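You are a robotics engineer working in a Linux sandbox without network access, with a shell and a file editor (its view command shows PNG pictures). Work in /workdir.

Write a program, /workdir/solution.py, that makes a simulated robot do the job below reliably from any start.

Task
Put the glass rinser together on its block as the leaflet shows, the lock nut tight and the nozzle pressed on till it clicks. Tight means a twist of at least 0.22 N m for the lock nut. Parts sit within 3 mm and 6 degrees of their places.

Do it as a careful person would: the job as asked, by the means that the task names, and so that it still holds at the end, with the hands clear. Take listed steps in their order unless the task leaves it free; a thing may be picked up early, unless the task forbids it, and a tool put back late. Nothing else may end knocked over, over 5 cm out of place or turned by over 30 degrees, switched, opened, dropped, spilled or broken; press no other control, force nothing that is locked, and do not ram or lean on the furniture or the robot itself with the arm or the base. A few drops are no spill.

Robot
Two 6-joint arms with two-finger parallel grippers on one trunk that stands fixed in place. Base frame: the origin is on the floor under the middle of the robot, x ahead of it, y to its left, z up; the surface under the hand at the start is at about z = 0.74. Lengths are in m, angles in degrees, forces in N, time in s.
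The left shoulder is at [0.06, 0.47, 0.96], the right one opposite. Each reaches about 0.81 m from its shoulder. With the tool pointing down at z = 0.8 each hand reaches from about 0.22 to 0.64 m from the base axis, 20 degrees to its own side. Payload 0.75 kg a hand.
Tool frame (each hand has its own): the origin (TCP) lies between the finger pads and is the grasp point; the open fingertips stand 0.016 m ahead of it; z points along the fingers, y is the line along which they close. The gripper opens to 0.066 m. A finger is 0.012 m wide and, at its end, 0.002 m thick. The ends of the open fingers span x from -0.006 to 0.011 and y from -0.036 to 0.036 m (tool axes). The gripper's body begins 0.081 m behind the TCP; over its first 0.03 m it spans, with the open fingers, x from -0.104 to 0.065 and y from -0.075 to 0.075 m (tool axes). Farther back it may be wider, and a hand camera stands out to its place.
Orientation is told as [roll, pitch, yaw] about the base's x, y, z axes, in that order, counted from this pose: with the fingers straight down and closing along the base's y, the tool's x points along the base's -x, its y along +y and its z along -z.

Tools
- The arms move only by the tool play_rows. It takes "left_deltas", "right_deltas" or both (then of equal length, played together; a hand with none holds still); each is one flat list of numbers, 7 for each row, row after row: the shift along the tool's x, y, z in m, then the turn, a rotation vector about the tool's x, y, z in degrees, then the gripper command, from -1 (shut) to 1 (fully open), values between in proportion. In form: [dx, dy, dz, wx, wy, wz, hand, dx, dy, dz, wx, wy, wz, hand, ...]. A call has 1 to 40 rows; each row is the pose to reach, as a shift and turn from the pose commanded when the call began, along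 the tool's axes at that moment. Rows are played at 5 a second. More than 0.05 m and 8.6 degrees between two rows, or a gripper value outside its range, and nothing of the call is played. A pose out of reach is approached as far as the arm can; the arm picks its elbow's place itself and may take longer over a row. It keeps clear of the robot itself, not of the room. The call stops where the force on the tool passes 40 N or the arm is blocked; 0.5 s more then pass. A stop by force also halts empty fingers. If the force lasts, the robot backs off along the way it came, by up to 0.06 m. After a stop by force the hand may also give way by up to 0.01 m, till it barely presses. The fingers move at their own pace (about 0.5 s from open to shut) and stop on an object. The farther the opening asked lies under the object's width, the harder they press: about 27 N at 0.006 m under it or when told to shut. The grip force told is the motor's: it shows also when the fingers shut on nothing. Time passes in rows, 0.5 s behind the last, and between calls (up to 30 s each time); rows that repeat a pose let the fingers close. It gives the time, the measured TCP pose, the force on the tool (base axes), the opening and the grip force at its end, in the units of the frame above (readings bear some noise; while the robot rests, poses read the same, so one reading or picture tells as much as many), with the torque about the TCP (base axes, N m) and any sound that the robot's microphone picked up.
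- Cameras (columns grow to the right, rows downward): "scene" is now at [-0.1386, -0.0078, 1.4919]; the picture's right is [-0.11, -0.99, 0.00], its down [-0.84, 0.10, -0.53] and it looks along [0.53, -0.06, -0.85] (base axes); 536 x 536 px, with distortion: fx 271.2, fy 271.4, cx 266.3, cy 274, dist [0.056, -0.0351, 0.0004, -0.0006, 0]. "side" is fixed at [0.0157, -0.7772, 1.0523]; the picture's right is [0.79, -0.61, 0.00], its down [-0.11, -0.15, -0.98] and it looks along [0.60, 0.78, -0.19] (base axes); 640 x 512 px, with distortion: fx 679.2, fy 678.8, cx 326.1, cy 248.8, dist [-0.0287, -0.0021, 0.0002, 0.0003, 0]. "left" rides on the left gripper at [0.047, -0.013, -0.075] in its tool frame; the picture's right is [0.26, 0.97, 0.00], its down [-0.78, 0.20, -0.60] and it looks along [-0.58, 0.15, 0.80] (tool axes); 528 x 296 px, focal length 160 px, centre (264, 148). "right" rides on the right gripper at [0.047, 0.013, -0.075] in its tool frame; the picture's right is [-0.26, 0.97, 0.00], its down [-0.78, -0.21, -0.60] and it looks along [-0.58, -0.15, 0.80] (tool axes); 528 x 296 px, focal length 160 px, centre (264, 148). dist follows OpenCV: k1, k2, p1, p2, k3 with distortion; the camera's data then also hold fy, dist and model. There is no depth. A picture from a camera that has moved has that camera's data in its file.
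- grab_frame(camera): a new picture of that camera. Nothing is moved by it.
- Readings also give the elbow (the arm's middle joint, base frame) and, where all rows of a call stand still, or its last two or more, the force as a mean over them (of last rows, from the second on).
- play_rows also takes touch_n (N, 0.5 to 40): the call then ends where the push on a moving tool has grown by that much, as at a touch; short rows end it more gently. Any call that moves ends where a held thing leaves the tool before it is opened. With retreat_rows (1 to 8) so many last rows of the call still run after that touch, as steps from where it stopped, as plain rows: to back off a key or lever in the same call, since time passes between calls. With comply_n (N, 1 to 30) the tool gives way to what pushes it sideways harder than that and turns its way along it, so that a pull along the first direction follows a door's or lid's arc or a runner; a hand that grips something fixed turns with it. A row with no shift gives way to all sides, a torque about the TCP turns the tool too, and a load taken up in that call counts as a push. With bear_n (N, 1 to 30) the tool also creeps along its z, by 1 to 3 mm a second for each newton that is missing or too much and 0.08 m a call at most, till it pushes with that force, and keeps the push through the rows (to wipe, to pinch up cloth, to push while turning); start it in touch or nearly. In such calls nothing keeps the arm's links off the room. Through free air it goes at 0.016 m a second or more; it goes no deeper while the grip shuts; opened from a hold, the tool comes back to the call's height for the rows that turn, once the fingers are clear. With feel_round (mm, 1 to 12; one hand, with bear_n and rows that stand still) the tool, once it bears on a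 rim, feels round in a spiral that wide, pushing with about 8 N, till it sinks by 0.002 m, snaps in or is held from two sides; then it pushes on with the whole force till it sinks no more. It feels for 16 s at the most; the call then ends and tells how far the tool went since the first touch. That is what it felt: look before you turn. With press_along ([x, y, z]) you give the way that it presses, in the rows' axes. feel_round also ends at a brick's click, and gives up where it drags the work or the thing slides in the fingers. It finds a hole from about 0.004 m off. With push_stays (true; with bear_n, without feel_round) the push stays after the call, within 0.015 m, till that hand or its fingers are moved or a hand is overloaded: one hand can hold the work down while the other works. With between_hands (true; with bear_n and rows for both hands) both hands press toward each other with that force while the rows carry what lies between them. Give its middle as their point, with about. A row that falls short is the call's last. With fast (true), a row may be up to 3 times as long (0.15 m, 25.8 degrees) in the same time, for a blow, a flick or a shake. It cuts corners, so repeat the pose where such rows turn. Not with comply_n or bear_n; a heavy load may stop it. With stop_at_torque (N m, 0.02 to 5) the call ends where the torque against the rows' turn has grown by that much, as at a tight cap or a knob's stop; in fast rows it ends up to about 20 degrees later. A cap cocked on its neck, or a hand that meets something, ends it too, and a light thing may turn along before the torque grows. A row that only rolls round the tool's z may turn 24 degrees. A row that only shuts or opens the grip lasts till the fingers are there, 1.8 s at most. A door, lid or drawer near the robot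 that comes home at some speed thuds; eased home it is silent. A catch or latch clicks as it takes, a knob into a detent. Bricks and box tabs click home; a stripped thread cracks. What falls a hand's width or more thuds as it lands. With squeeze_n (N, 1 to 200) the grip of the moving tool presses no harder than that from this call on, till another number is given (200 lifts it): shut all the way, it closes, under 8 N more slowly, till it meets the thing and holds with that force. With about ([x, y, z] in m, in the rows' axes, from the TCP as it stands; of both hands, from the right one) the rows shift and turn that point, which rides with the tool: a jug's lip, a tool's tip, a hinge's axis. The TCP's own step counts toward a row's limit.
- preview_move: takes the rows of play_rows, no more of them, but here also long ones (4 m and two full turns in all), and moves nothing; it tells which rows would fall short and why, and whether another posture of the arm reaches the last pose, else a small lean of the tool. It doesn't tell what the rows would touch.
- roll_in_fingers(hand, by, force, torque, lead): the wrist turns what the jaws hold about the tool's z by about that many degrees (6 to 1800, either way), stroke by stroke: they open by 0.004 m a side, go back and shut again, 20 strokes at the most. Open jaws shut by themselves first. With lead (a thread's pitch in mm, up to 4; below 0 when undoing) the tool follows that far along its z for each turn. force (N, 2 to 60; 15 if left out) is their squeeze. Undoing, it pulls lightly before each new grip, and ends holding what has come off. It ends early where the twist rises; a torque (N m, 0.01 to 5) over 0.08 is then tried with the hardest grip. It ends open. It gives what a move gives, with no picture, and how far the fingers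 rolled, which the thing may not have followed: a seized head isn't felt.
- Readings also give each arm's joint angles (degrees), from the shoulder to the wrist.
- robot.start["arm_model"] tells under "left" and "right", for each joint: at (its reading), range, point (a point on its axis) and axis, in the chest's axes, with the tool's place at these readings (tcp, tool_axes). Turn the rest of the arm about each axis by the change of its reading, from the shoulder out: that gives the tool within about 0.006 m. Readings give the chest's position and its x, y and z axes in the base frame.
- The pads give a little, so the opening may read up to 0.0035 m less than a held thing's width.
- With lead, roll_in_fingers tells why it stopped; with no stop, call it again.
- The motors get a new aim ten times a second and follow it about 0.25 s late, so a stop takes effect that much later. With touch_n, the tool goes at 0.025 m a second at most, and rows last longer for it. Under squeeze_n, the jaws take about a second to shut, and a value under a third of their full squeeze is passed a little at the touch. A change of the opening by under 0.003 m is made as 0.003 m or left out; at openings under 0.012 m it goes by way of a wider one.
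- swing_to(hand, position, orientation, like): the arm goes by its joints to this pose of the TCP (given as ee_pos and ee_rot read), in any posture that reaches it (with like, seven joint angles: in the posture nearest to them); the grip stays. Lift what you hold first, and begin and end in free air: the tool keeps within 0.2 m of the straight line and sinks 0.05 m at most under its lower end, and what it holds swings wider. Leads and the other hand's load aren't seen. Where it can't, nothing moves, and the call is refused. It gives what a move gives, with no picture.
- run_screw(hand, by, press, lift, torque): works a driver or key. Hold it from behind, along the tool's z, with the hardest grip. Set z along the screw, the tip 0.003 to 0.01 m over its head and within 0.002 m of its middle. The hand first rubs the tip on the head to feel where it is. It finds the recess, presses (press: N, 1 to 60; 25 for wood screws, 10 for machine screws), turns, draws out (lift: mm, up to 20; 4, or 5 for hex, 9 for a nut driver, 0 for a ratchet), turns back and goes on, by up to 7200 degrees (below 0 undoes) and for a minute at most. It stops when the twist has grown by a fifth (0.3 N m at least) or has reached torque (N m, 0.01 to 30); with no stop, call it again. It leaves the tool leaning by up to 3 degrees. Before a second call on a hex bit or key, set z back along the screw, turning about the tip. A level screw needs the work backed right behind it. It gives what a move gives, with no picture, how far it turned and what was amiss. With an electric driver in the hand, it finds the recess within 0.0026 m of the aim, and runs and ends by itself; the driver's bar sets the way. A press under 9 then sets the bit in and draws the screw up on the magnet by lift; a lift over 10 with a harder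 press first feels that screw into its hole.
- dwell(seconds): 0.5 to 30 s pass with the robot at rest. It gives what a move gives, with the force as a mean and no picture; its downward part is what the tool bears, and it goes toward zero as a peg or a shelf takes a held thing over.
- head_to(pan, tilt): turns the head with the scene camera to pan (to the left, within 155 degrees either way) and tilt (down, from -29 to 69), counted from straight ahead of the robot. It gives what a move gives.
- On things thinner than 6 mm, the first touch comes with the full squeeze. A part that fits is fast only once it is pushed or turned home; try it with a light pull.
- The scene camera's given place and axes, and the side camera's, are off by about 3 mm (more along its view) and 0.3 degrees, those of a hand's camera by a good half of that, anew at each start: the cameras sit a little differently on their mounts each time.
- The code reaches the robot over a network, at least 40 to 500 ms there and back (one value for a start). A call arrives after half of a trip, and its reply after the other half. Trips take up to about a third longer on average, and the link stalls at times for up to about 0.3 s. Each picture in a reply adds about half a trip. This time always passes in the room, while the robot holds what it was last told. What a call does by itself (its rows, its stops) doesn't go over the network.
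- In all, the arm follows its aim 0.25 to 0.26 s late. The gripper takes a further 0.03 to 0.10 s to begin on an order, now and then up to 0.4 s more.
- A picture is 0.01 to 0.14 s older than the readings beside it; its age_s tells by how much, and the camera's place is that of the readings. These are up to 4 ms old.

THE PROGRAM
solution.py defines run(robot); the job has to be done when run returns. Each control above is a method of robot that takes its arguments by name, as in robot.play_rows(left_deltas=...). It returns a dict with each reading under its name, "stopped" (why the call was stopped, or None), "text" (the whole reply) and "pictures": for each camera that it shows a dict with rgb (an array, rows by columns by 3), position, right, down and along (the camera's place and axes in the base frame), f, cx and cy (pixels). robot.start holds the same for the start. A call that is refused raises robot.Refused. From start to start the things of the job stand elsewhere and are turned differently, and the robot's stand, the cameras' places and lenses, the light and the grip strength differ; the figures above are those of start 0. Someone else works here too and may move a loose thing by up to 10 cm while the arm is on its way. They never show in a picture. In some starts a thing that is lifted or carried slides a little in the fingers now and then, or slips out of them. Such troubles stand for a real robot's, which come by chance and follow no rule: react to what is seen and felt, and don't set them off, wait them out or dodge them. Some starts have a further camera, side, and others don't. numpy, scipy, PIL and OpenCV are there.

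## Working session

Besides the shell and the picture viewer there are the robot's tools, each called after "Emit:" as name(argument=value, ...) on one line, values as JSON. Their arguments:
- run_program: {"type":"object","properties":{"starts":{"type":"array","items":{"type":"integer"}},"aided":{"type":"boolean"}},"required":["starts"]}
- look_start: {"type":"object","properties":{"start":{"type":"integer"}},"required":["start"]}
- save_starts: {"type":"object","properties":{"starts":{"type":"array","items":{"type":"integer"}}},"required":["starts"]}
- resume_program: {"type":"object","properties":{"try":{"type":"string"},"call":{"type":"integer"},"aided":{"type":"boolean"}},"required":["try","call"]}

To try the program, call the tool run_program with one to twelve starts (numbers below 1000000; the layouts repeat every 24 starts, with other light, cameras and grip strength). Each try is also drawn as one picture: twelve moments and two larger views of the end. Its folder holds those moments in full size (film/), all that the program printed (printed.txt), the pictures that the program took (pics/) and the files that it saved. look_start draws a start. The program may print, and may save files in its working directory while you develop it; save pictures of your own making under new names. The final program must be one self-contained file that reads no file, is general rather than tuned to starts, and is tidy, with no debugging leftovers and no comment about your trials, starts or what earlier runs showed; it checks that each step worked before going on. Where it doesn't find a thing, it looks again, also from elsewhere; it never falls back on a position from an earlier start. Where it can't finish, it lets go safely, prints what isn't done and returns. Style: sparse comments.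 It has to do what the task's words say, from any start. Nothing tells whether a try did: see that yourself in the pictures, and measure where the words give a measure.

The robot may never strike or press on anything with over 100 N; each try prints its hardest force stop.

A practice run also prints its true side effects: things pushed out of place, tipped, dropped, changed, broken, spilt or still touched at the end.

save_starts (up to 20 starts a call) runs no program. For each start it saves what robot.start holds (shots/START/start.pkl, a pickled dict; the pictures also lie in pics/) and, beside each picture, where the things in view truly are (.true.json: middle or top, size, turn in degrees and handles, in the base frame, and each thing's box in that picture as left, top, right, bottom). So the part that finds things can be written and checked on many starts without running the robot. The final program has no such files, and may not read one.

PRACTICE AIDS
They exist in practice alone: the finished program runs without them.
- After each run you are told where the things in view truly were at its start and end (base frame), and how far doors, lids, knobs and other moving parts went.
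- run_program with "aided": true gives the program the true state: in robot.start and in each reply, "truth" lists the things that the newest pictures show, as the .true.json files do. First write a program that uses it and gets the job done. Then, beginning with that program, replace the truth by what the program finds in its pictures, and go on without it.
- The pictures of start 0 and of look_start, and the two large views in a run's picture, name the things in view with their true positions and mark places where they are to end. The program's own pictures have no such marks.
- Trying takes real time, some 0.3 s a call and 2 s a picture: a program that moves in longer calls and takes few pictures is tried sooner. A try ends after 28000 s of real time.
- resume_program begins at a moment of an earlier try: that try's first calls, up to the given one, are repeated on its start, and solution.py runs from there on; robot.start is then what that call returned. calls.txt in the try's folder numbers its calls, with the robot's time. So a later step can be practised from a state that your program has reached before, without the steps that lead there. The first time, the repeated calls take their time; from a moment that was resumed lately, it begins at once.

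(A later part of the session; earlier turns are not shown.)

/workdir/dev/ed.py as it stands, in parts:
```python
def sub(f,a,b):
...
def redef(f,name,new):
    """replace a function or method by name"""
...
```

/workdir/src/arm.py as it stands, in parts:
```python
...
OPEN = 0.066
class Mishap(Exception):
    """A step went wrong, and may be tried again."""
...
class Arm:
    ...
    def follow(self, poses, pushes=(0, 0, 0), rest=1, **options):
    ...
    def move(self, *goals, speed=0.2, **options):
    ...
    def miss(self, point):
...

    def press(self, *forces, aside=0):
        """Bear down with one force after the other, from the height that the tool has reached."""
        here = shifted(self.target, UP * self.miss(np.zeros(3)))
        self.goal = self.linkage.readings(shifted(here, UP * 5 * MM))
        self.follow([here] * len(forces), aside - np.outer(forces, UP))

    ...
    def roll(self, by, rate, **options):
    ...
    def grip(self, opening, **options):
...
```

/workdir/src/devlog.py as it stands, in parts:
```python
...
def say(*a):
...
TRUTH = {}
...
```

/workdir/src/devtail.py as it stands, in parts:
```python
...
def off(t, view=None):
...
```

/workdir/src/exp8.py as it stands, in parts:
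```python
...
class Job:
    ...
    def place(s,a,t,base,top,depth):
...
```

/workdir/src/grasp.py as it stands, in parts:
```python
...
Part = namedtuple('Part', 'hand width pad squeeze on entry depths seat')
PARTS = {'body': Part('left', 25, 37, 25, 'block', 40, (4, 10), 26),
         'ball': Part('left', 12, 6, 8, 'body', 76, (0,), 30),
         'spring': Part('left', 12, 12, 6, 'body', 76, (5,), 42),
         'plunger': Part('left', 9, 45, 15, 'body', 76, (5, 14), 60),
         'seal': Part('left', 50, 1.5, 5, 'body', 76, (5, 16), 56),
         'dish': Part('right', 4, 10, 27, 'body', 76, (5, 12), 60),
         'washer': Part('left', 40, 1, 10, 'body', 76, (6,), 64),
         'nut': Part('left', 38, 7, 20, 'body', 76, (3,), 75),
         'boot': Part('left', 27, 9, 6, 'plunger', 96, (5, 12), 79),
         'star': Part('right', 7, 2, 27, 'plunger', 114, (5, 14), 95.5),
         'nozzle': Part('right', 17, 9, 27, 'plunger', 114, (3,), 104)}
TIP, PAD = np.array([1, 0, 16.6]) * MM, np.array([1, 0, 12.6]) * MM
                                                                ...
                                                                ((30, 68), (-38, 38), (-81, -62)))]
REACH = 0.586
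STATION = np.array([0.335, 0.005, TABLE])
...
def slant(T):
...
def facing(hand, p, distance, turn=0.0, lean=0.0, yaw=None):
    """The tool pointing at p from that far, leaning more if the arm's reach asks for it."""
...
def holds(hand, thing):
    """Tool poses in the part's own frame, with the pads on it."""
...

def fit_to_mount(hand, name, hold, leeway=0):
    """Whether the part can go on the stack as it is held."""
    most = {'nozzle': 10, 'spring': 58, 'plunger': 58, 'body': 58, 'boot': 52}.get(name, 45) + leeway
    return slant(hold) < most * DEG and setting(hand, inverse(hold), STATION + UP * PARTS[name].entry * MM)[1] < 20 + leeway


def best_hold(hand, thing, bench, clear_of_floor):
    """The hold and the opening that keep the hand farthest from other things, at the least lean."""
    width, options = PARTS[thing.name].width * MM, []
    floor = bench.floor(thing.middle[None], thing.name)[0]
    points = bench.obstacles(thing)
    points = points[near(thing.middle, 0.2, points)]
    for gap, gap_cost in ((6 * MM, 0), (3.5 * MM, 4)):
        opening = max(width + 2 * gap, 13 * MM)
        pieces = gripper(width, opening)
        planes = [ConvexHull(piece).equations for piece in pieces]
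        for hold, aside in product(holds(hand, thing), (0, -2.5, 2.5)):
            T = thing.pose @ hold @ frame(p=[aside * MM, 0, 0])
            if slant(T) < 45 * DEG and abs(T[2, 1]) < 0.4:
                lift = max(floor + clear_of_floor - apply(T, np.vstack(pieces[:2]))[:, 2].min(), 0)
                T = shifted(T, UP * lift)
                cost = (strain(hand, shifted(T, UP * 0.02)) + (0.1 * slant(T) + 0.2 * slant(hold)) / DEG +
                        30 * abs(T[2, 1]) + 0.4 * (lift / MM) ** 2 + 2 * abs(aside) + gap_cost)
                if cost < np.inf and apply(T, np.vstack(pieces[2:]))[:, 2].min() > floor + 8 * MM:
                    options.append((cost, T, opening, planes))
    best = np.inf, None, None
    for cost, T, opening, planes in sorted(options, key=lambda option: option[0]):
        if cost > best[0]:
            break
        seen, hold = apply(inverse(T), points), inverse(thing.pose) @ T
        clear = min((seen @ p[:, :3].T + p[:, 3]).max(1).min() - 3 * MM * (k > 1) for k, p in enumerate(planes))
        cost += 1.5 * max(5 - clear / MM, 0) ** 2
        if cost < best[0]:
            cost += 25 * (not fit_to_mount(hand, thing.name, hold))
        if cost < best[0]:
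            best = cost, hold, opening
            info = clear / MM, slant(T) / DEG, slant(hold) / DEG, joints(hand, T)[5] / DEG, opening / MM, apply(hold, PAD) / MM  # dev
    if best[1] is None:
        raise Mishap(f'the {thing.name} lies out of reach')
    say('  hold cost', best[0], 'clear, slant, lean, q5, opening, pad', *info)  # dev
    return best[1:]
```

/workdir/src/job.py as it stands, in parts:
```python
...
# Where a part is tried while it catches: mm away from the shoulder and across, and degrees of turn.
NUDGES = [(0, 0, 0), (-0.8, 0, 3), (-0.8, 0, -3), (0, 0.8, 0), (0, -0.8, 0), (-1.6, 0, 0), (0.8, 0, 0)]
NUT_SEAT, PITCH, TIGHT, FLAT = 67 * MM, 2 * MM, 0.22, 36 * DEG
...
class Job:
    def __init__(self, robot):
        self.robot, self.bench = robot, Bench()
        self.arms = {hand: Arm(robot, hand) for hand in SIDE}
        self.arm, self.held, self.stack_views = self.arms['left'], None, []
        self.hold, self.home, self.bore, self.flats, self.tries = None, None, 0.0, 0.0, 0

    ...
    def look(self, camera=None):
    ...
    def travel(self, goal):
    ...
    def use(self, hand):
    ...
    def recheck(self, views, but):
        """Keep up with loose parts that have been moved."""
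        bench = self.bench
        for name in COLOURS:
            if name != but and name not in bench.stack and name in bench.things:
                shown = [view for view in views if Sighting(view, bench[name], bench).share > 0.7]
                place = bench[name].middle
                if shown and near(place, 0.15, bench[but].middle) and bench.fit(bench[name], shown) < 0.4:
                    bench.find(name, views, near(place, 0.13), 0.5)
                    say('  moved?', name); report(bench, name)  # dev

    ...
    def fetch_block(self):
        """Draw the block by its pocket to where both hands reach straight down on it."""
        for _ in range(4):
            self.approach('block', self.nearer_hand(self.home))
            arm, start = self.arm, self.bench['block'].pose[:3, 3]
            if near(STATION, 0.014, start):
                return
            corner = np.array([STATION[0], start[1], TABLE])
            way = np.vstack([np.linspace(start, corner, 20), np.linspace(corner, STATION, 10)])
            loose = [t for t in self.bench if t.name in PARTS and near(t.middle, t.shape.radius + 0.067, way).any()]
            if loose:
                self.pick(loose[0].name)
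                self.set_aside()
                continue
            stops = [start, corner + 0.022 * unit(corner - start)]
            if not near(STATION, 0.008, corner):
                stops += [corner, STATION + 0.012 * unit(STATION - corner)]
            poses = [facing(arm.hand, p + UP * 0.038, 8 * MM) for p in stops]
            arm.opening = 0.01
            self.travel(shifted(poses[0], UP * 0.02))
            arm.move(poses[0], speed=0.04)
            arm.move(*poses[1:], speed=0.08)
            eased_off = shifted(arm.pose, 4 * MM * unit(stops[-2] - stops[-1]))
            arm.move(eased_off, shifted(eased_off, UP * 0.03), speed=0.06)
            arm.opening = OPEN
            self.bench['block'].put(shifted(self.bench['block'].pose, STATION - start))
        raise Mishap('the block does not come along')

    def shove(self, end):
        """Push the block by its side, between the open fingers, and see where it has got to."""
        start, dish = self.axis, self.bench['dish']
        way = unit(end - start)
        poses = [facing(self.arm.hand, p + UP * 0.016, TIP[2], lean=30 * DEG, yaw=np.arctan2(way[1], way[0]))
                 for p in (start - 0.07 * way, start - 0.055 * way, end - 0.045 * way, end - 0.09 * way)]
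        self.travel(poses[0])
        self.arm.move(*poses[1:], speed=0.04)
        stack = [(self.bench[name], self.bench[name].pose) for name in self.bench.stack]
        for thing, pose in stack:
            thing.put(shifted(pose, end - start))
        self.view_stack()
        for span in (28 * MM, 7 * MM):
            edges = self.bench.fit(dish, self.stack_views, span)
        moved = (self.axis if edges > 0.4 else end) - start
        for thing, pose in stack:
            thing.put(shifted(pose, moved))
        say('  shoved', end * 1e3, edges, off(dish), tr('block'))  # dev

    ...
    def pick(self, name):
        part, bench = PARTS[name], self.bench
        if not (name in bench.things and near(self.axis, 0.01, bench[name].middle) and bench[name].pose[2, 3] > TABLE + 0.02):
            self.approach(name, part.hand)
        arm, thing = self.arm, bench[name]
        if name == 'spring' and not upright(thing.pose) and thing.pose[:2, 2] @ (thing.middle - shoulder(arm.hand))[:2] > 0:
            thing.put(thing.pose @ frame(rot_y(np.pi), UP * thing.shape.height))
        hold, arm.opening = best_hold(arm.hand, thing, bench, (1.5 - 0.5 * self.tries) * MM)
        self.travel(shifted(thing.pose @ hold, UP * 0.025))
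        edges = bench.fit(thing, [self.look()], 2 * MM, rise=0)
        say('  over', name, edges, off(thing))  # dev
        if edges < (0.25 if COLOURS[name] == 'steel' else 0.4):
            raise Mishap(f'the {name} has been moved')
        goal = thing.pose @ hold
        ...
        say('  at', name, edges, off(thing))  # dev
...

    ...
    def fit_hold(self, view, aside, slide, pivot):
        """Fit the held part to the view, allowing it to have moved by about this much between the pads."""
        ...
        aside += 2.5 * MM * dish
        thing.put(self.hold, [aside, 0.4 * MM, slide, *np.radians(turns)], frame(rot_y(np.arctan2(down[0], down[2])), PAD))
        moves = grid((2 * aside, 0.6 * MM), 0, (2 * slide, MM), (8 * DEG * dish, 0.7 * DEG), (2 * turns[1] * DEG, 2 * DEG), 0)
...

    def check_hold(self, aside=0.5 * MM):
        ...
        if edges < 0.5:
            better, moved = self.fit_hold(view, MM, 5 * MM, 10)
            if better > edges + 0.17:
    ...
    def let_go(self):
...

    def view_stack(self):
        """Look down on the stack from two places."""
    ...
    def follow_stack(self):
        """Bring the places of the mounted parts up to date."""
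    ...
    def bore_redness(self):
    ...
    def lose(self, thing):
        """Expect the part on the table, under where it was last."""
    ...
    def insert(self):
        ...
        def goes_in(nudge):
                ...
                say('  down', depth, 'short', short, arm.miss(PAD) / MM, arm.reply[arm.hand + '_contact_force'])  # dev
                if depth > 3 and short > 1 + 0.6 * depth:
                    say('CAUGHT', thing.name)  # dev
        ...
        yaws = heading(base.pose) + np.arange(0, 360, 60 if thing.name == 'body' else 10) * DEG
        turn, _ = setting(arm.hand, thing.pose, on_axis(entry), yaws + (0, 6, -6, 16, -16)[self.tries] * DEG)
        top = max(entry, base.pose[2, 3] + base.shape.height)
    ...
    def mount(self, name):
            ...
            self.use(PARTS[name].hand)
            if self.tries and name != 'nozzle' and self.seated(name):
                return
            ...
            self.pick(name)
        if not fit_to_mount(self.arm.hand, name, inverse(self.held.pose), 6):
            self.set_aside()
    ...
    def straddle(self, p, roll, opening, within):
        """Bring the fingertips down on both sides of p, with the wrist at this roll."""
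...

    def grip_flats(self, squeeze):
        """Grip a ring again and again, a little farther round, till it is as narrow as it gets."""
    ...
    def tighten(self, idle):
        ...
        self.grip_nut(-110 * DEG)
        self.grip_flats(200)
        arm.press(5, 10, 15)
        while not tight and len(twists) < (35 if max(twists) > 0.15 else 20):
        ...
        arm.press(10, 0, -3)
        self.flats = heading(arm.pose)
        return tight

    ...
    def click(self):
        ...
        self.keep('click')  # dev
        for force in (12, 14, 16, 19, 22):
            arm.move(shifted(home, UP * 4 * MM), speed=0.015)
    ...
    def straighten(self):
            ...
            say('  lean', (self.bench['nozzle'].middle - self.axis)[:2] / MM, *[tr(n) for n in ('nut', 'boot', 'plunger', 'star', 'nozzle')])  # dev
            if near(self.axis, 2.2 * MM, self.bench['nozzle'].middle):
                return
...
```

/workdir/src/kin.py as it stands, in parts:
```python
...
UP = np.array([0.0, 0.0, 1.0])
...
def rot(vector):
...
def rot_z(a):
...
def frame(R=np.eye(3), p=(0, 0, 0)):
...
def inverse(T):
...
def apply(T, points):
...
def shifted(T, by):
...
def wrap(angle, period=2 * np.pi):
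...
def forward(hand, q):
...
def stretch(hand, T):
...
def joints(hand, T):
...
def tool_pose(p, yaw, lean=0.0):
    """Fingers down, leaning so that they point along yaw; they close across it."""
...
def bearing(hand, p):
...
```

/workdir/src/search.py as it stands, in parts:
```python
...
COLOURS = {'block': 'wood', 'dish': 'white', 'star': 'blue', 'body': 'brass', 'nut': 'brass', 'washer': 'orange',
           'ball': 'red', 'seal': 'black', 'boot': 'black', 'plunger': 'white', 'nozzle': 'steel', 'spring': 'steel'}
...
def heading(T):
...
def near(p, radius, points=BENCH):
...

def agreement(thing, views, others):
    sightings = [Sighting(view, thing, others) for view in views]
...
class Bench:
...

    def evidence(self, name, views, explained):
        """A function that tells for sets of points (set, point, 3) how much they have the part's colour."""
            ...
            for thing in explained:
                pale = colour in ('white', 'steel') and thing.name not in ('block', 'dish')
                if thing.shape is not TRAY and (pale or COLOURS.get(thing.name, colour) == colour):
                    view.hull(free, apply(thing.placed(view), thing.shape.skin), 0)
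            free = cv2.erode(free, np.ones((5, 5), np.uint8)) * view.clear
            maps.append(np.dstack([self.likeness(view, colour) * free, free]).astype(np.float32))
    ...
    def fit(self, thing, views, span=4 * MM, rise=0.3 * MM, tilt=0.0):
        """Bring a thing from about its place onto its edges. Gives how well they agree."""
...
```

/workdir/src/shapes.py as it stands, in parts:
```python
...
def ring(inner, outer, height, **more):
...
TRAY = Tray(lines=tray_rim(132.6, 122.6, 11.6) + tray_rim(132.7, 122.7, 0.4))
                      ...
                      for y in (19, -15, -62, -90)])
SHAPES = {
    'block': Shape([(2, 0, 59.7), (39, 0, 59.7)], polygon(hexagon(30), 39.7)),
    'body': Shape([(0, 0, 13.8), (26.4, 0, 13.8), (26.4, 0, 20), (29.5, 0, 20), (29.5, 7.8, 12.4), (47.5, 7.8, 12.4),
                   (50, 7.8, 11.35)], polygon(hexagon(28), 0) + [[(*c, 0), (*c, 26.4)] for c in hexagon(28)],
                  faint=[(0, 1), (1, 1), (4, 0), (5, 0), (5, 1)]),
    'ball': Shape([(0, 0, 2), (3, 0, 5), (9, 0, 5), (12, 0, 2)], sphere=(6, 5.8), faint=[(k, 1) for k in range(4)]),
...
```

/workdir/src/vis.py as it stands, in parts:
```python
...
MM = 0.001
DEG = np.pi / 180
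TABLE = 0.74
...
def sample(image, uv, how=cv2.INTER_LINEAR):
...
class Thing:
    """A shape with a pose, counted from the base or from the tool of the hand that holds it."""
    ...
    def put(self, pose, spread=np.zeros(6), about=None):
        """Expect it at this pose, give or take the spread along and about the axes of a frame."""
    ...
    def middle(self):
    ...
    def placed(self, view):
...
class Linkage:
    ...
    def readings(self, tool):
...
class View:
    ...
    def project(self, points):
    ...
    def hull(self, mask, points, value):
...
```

```bash
cd /workdir/runs; grep -E "^X|!|Error" 043*/dev.txt | cut -c1-200; cd ../dev; python3 crops.py 043_start91 nut 0 200 45 6
```

```text
X nut 8 [36.9 36.  35.8 36.2 37.6 37.8 38.3 38.9 38.5 38.9 38.2 37.8 37.6 37.6 38.3 39.1 39.2 38.9] start 9.894 amp 0.3469 err -4.427 drift 4 1150
X nut 4 [36.  37.8 37.8 38.  37.8 38.2 38.5 37.4 38.2 38.9 38.3 37.8 37.8 38.2 38.7 38.9 39.4 39.1] start 2.69 amp 0.1786 err -2.963 drift -3 1239
   ! 122 stopped in row 1 (left hand): the held thing left the tool; the commanded pose is now the measured one
X nut 8 [36.  37.6 37.6 37.6 37.8 38.2 38.7 38.9 38.9 38.5 38.2 37.6 37.6 37.8 38.3 38.9 39.2 38.7] start 3.592 amp 0.3489 err -0.8133 drift -5 1340
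X nut 4 [36.2 35.8 36.2 37.8 37.8 38.2 38.5 38.9 39.2 38.5 38.5 38.2 37.8 38.2 38.5 39.1 39.4 39.4] start 3.798 amp 0.3186 err -2.04 drift -4 1428
   ! 246 stopped in row 4 (left hand): the held thing left the tool; the commanded pose is now the measured one
X nut 8 [35.8 37.8 37.6 37.6 37.6 37.8 38.3 38.9 38.9 38.7 38.  37.6 37.6 38.  38.3 38.9 39.4 38.9] start 2.892 amp 0.3043 err -3.367 drift -4 1527
X nut 4 [36.2 36.  37.8 38.  38.2 38.3 38.9 38.2 38.5 38.5 38.2 37.8 37.8 38.2 38.5 39.1 39.4 39.1] start 2.894 amp 0.2714 err -1.826 drift -3 1612
X boot 4 [25.2 36.  36.2 36.4 36.5 34.9 35.3 36.2 36.5 36.4 35.8 36.  36.2 36.4 36.5 36.4 36.4 36.4] start 0.8291 amp 0.03226 err 3.396 drift -4 1685
X boot 8 [25.  24.7 24.8 24.7 24.1 24.5 33.7 34.  34.4 35.8 35.8 35.8 35.8 36.2 36.4 35.6 35.8 36.2] start 2.629 amp 0.0194 err -13.01 drift -3 1765
```

View /workdir/dev/m.png

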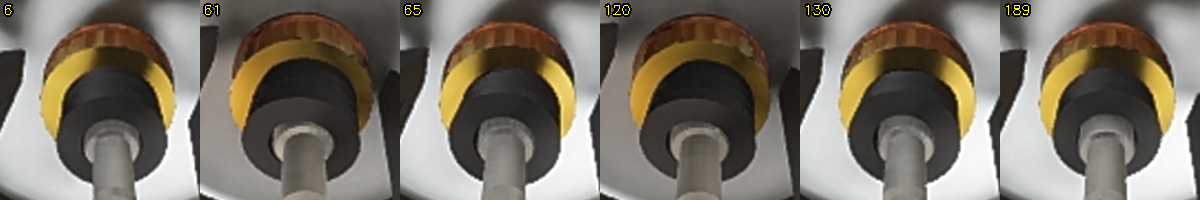

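```bash
cd /workdir/src; cat > exp23.py <<'E'

def _cross(self):
    self.use('left')
    arm = self.arm
    self.travel(tool_pose(self.axis + UP * 0.145, bearing(arm.hand, self.axis)))
    for name, z, sq, wide in (('nut', 72, 8, .05), ('boot', 85, 4, .05), ('boot', 85, 8, .05)):
        self.straddle(self.axis + UP * z * MM, -40 * DEG, wide, 0.7 * MM)
        arm.way[:] = 0; arm.follow([arm.target])
        self.look(); y0 = TRUTH[name]['yaw']; W, A, Z = [], [], []
        for k in range(18):
            arm.grip(0, squeeze_n=sq); W.append(arm.width / MM); A.append(heading(arm.pose)); Z.append(arm.miss(TIP)/MM)
            arm.grip(arm.width + .01); arm.roll(4 * DEG, 20 * DEG)
        self.look(); W = np.array(W); c = np.mean((np.median(W) - W).clip(-.8, .8) * np.exp(10j * np.array(A)))
        say('X', name, sq, W, 'start', wrap(A[0] / DEG - y0, 36), 'amp', abs(c), 'err', wrap(np.angle(c) / 10 / DEG - TRUTH[name]['yaw'], 36), 'drift', TRUTH[name]['yaw'] - y0, arm.reply['time_s'], Z[0], Z[5], Z[-1])
    raise SystemExit
Job.cross_boot = _cross
E
python3 ../dev/mk.py @040_start91:seat_the_boot +exp23
```

```text
resume 040_start91 call 501
```

Emit:
resume_program(try="040_start91", call=501, aided=true)

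```text
start 91: the program ran to its end; ended at 1334 s after 184 calls; force stops 0; side effects: none; picture: runs/044_start91/film.png
truly, at the start (base frame, m): holding block middle [0.512, 0.045, 0.76], turned -90.0 degrees; valve body middle [0.651, 0.257, 0.769], turned 179.0 degrees; valve ball middle [0.448, 0.286, 0.75], turned -54.0 degrees; valve spring middle [0.497, 0.413, 0.749], turned 94.0 degrees; plunger middle [0.448, 0.411, 0.767], turned -119.0 degrees; rubber seal middle [0.538, 0.257, 0.755], turned -90.0 degrees; drip dish middle [0.593, -0.215, 0.754], turned -90.0 degrees; fibre washer middle [0.538, 0.179, 0.754], turned -90.0 degrees; rubber boot middle [0.58, 0.426, 0.748], turned -63.0 degrees; press star middle [0.472, -0.123, 0.76], turned -90.0 degrees; lock nut middle [0.62, 0.205, 0.75], turned -90.0 degrees; spray nozzle middle [0.463, -0.235, 0.756], turned -90.0 degrees; parts tray middle [0.538, 0.255, 0.748], turned -90.0 degrees; parts tray middle [0.538, -0.175, 0.751], turned -90.0 degrees
truly, at the end (base frame, m): holding block middle [0.343, 0.009, 0.76], turned -82.0 degrees; valve body middle [0.343, 0.009, 0.791], turned 156.0 degrees; plunger middle [0.343, 0.009, 0.827], turned -175.0 degrees; drip dish middle [0.344, 0.01, 0.81], turned -57.0 degrees; fibre washer middle [0.343, 0.009, 0.805], turned -66.0 degrees; rubber boot middle [0.343, 0.009, 0.827], turned -123.0 degrees; press star middle [0.472, -0.123, 0.76], turned -90.0 degrees; lock nut middle [0.343, 0.009, 0.813], turned -134.0 degrees; spray nozzle middle [0.463, -0.235, 0.756], turned -90.0 degrees; parts tray middle [0.538, -0.175, 0.751], turned -90.0 degrees; parts tray middle [0.538, 0.255, 0.748], turned -90.0 degrees
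```

```bash
cd /workdir/runs; grep -E "^X|!|Error" 044*/dev.txt | cut -c1-260
```

```text
X nut 8 [37.1 36.4 35.8 36.2 36.5 37.3 37.6 37.6 37.4 36.7 36.4 35.8 36.2 36.7 37.4 37.6 37.6 37.4] start 9.906 amp 0.3981 err 0.0528 drift 1 1156 [-0.1 -0.7 -0.7] [-0.1 -0.5  0.4] [-0.1 -0.1  1.8]
X boot 4 [25.7 26.5 26.1 26.3 26.3 26.1 25.9 25.6 25.  25.4 25.7 25.9 26.3 26.3 26.3 25.9 25.4 25. ] start -3.152 amp 0.2542 err 1.006 drift 0 1250 [ 0.2 -1.1  1.9] [ 0.1 -0.2  1.8] [ 0.  -1.3  2.8]
X boot 8 [25.9 25.7 26.1 26.1 26.1 25.9 25.6 25.  25.  25.4 25.9 25.9 26.3 26.1 26.1 25.9 25.7 25.2] start -3.16 amp 0.2175 err 1.506 drift 0 1333 [ 1.3 -1.3  1.1] [-0.  -0.9  2.5] [-0.  -1.4  2.5]
```

```bash
cd /workdir/src; python3 - <<'E'
exec(open('../dev/ed.py').read())
# deck rule
sub('grasp',"REACH = 0.586","""BULK = np.array(list(product((-58, 15), (-49, 49), (-141, -97)))) * MM
DECK_EDGE = np.array([0.194, np.inf, 0.878])
REACH = 0.586""")
redef('grasp','strain','''
def strain(arm, T):
    """How awkward a pose is for the arm, which has to keep the bulk of its hand off the robot's own deck."""
    q = arm.linkage.readings(T)
    gap = (apply(forward(arm.hand, q) if T[0, 3] < 0.4 else T, BULK) - DECK_EDGE).max(1).min() / MM
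    q = q / DEG
    if (stretch(arm.hand, T) > REACH or gap < 3 or q[1] > 68 or q[2] > 155 or not 15 < q[4] < 115 or
            abs(q[3]) > 100 or abs(q[5]) > 125):
        return np.inf
    return 0.03 * abs(q[5]) + 0.03 * abs(q[3]) + 0.3 * max(35 - q[4], 0) + 0.6 * max(20 - gap, 0)
''')
redef('grasp','setting','''
def setting(arm, held, p, yaws=np.arange(0, 360, 10) * DEG):
    """The easiest turn in which the hand can lower a part upright through p, and its strain."""
    strains = [max(strain(arm, frame(rot_z(yaw), p + UP * z) @ inverse(held)) for z in (0.012, -0.012)) for yaw in yaws]
    return rot_z(yaws[np.argmin(strains)]), min(strains)
''')
sub('grasp',"def fit_to_mount(hand, name","def fit_to_mount(arm, name")
sub('grasp',"setting(hand, inverse(hold)","setting(arm, inverse(hold)")
sub('grasp',"def best_hold(hand, thing","def best_hold(arm, thing")
sub('grasp',"product(holds(hand, thing)","product(holds(arm.hand, thing)")
sub('grasp',"cost = (strain(hand, shifted(T, UP * 0.02)) +","cost = (max(strain(arm, T), strain(arm, shifted(T, UP * 0.02))) +")
sub('grasp',"""+ (0.1 * slant(T) + 0.2 * slant(hold)) / DEG +
                        30 * abs(T[2, 1]) + 0.4 * (lift / MM) ** 2 + 2 * abs(aside) + gap_cost)""","""+ 30 * abs(T[2, 1]) + gap_cost +
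                        (0.1 * slant(T) + 0.2 * slant(hold)) / DEG + 0.4 * (lift / MM) ** 2 + 2 * abs(aside))""")
sub('grasp',"fit_to_mount(hand, thing.name, hold)","fit_to_mount(arm, thing.name, hold)")
sub('grasp',"joints(hand, T)[5] / DEG","joints(arm.hand, T)[5] / DEG")
sub('grasp',"0.0622","0.0606")
for a,b in (("40, (4, 10)","40, (6, 11)"),("76, (5, 14), 60","76, (6, 14), 60"),("(5, 16)","(7, 16)"),("76, (5, 12)","76, (4, 12)"),("(6,), 64","(7,), 64"),("114, (5, 14)","114, (6, 14)")): sub('grasp',a,b)
sub('job',"best_hold(arm.hand,","best_hold(arm,")
sub('job',"setting(arm.hand,","setting(arm,")
sub('job',"fit_to_mount(self.arm.hand,","fit_to_mount(self.arm,")
sub('job',"short > 1 + 0.6 * depth","short > 2 + 0.2 * depth")
sub('job',"(-0.8, 0, 3), (-0.8, 0, -3), (0, 0.8, 0), (0, -0.8, 0), (-1.6, 0, 0), (0.8, 0, 0)]","(-0.5, 0, 4), (-0.5, 0, -4), (0, 0.8, 0), (0, -0.8, 0), (-1.4, 0, 0), (0.5, 0, 4), (0.5, 0, -4)]")
sub('job',"[aside, 0.4 * MM, slide,","[aside, (1.2 if dish else 0.4) * MM, slide,")
sub('job',"self.fit_hold(view, MM, 5 * MM, 10)","self.fit_hold(view, MM, 5 * MM, 13)")
# arm
sub('arm',"def press(self, *forces, aside=0):","def press(self, *forces):")
sub('arm',"aside - np.outer(forces, UP))","""-np.outer(forces, UP))

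    def relax(self):
        \"\"\"Stop aiming ahead of the friction, so that the arm does not creep on while the fingers work.\"\"\"
        self.way = np.zeros(6)
        self.follow([self.target])""")
# boot
redef('job','grip_flats','')
sub('job',"        self.grip_flats(200)\n","")
sub('job',"        self.flats = heading(arm.pose)\n","")
sub('job',"self.hold, self.home, self.bore, self.flats, self.tries = None, None, 0.0, 0.0, 0","self.hold, self.home, self.bore, self.tries = None, None, 0.0, 0")
redef('job','cross_boot','''
    def feel_flats(self, name, height):
        """Grip a ring again and again, a little farther round each time. Gives the turn in which it is narrowest."""
        arm, width, turns, widths = self.arm, (PARTS[name].width - 1) * MM, [], []
        self.straddle(self.axis + UP * height, -FLAT, 0.05, 0.7 * MM)
        arm.relax()
        for _ in range(18):
            arm.grip(0, squeeze_n=7)
            if abs(arm.width - width) > 5 * MM:
                raise Mishap(f'the {name} is not in the fingers')
            turns.append(np.exp(2j * np.pi * heading(arm.pose) / FLAT))
            widths.append(arm.width / MM)
            arm.grip(width + 0.01)
            arm.roll(FLAT / 9, 20 * DEG)
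        wave = np.mean(np.clip(np.median(widths) - widths, -0.8, 0.8) * turns)
        self.look(); say('  flats', name, np.array(widths), abs(wave), 'err', wrap(np.angle(wave) / 10 / DEG - TRUTH.get(name, {'yaw': 0})['yaw'], 36), arm.miss(TIP) / MM)  # dev
        if abs(wave) < 0.1:
            raise Mishap(f'no flats are to be felt on the {name}')
        return np.angle(wave) * FLAT / (2 * np.pi)

    def cross_boot(self):
        """With its flats in line with the nut's the boot is pressed into the nut; crosswise it stays on top."""
        self.use('left')
        arm = self.arm
        self.travel(tool_pose(self.axis + UP * 0.135, bearing(arm.hand, self.axis)))
        crosswise = self.feel_flats('nut', NUT_SEAT + 4.5 * MM) + FLAT / 2
        for _ in range(3):
            turn = wrap(self.feel_flats('boot', (PARTS['boot'].seat + 5) * MM) - crosswise, FLAT)
            if abs(turn) < 5 * DEG:
                self.stack_views = []
                return self.let_go()
            arm.grip(0)
            arm.roll(turn, 20 * DEG)
            arm.grip(0.05)
        raise Mishap('the boot does not turn')
''')
sub('job',"for force in (12, 14, 16, 19, 22):","for force in (10, 12, 14, 16, 19, 22):")
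sub('job',"near(self.axis, 2.2 * MM, self.bench['nozzle'].middle)","near(self.axis, 3.5 * MM, self.bench['nozzle'].middle)")
# seated
redef('job','seated','''
    def fit_on_stack(self, thing):
        """Fit a part from its seat upward, also askew. Gives how well its edges agree where they do so best."""
        part, seat, fits = PARTS[thing.name], thing.pose, []
        askew = (22 if thing.name in ('seal', 'washer') else 4) * DEG
        for tilt in [np.zeros(3)] + [rot_z(k * np.pi / 3)[:, 0] * askew for k in range(6)]:
            for rise in (0, *np.arange(4, part.entry - part.seat + 3, 3)):
                thing.put(shifted(seat, UP * rise * MM) @ frame(rot(tilt)))
                edges = self.bench.fit(thing, self.stack_views, (6 if rise else 2.5) * MM, 1.5 * MM, 3 * DEG + askew / 4 * any(tilt))
                fits.append((edges - 0.08 * (rise > 0), thing.pose))
            edges, pose = max(fits, key=lambda fit: fit[0])
            if edges > 0.6:
                break
        thing.put(pose)
        say('  SEATED?', thing.name, fits[0][0], edges, 'tint', self.bench.tint(thing, self.stack_views), 'high', (pose - seat)[2, 3] / MM, off(thing))  # dev
        return edges

    def seated(self, name):
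        """Whether the part is to be seen in its place. If it hangs higher up on the stack, it is noted there."""
        bench, part = self.bench, PARTS[name]
        self.view_stack()
        last_seen = bench[name]
        seat = apply(bench[part.on].pose, UP * (TABLE + part.seat * MM - bench[part.on].pose[2, 3]))
        turn = heading((last_seen if name == 'star' else bench[part.on]).pose)
        thing = bench.things[name] = Thing(name, SHAPES[name], frame(rot_z(turn), seat))
        if name in ('ball', 'spring'):
            seen = fitting = (self.bore_redness() - self.bore) * (1 if name == 'ball' else -1) > 0.12
        else:
            edges = self.fit_on_stack(thing)
            seen, fitting = edges > 0.33 and (name == 'star' or bench.tint(thing, self.stack_views) > 0.35), edges > 0.42
        if seen and fitting and thing.pose[2, 3] < seat[2] + 3.5 * MM:
            thing.put(frame(thing.pose[:3, :3] if name == 'star' else rot_z(turn), [*thing.middle[:2], seat[2]]))
            bench.stack.append(name)
        elif not seen:
            bench.things[name] = last_seen
            self.lose(last_seen)
        self.follow_stack()
        if bench.stack[-1] == name and name in ('body', 'ball'):
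            self.bore = self.bore_redness()
        return name in bench.stack
''')
sub('job',"if self.tries and name != 'nozzle' and self.seated(name):","if name != 'nozzle' and self.over_stack(name) and self.seated(name):")
sub('job',"""        if not (name in bench.things and near(self.axis, 0.01, bench[name].middle) and bench[name].pose[2, 3] > TABLE + 0.02):""",
"""        if not (self.over_stack(name) and bench[name].pose[2, 3] > TABLE + 0.02):""")
sub('job',"    def view_stack(self):","""    def over_stack(self, name):
        return name in self.bench.things and near(self.axis, 0.02, self.bench[name].middle)

    def view_stack(self):""")
sub('search',"    def evidence(self","""    def tint(self, thing, views):
        \"\"\"How much the top face of a part has the part's colour.\"\"\"
        colour, (z, inner, outer) = COLOURS[thing.name], thing.shape.levels[1 if thing.name == 'dish' else -1]
        points, values = apply(thing.pose, ring(0, (0.4 * inner + 0.6 * outer) / MM, 0).skin + UP * z), []
        for view in views:
            uv, like = view.project(points), (self.hue if colour == 'white' else self.likeness)(view, colour)
            values += list(sample(like.astype(np.float32), uv)[sample(view.clear, uv, cv2.INTER_NEAREST) > 0])
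        return sum(values) / max(len(values), 1)

    def evidence(self""")
sub('search',"""                pale = colour in ('white', 'steel') and thing.name not in ('block', 'dish')
                if thing.shape is not TRAY and (pale or COLOURS.get(thing.name, colour) == colour):
                    view.hull(free, apply(thing.placed(view), thing.shape.skin), 0)
""","""                pale = colour in ('white', 'steel') and thing.name != 'block'
                if thing.shape is not TRAY and (pale or COLOURS.get(thing.name, colour) == colour):
                    beside = np.ones_like(free)
                    view.hull(beside, apply(thing.placed(view), thing.shape.skin), 0)
                    if thing.name == 'dish' and 'dish' in self.stack:
                        view.hull(beside, apply(thing.pose, DISH_FLOOR), 1)
                    free &= beside
""")
sub('shapes',"SHAPES = {","DISH_FLOOR = ring(0, 55, 4).skin\nSHAPES = {")
sub('job',"bench.fit(bench[name], shown) < 0.4:","bench.fit(bench[name], shown) < least_edges(name):")
sub('job',"if edges < (0.25 if COLOURS[name] == 'steel' else 0.4):","if edges < least_edges(name):")
sub('search',"def agreement(thing","""def least_edges(name):
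    \"\"\"The share of its edges that a part shows as long as it is in its place.\"\"\"
    return 0.25 if COLOURS[name] == 'steel' else 0.4


def agreement(thing""")
# fetch
s=open('job.py').read(); a=s.index("            stops = [start, corner + 0.022"); b=s.index("            self.bench['block'].put(shifted(self.bench['block'].pose, STATION - start))")
open('job.py','w').write(s[:a]+"""            inside = facing(arm.hand, start + UP * 0.038, 8 * MM) @ frame(p=[-3 * MM, 0, 0])
            arm.opening = 0.008
            self.travel(shifted(inside, UP * 0.02))
            arm.move(inside, speed=0.04)
            arm.grip(0.022, squeeze_n=200)
            say('  spread', arm.width / MM, arm.reply[arm.hand + '_finger_force'], arm.miss(TIP) / MM)  # dev
            arm.move(shifted(inside, corner - start), shifted(inside, STATION - start), speed=0.08)
            say('  drawn', arm.width / MM, arm.reply[arm.hand + '_finger_force'], arm.miss(TIP) / MM)  # dev
            arm.move(shifted(arm.target, -arm.miss(TIP) * [1, 1, 0]), speed=0.04)
            arm.move(arm.pose, speed=0.04)
            arm.grip(0)
            self.rise()
            arm.opening = OPEN
"""+s[b:])
sub('job','"""Draw the block by its pocket to where both hands reach straight down on it."""','"""Spread the fingers in the block\'s pocket, and draw it to where both hands reach straight down on it."""')
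sub('job',"lean=30 * DEG, yaw=","lean=23 * DEG, yaw=")
sub('job',"(start - 0.07 * way, start - 0.055 * way, end - 0.045 * way, end - 0.09 * way)","(start - 0.068 * way, start - 0.055 * way, end - 0.038 * way, end - 0.09 * way)")
E
grep -n "strain(" job.py; sed -n '/def set_aside/,/let_go/p' job.py
```

```text
289:        T = min(poses, key=lambda T: strain(arm.hand, T) + slant(T) / DEG)
    def set_aside(self):
        """Put the part down on the free table: upright if the hold allows it, else with its top toward the arm."""
        arm, thing = self.arm, self.held
        others = self.bench.obstacles(thing)
        spot = max((np.array([0.34, y * SIDE[arm.hand], TABLE]) for y in (0.17, 0.21, 0.25, 0.29, 0.33)),
                   key=lambda p: min(np.linalg.norm((others - p)[:, :2], axis=1).min(), 0.06))
        tilt = 0 if slant(inverse(thing.pose)) < 40 * DEG or thing.name not in LYING else LYING[thing.name] * DEG
        poses = [frame(rot_z(bearing(arm.hand, spot)) @ rot_y(-tilt) @ rot_z(yaw), spot) @ inverse(thing.pose)
                 for yaw in np.arange(0, 360, 5) * DEG]
        T = min(poses, key=lambda T: strain(arm.hand, T) + slant(T) / DEG)
        T = shifted(T, UP * (TABLE + MM - apply(T, np.vstack(gripper(arm.width) + [apply(thing.pose, thing.shape.skin)]))[:, 2].min()))
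        self.travel(shifted(T, UP * 0.01))
        arm.move(T, speed=0.03)
        self.let_go()
```

```bash
cd /workdir/src; sed -i 's/strain(arm.hand, T) + slant/strain(arm, T) + slant/' job.py; python3 ../dev/mk.py; python3 -m pyflakes ../solution.py 2>/dev/null | head
```

```text
(no output)
```

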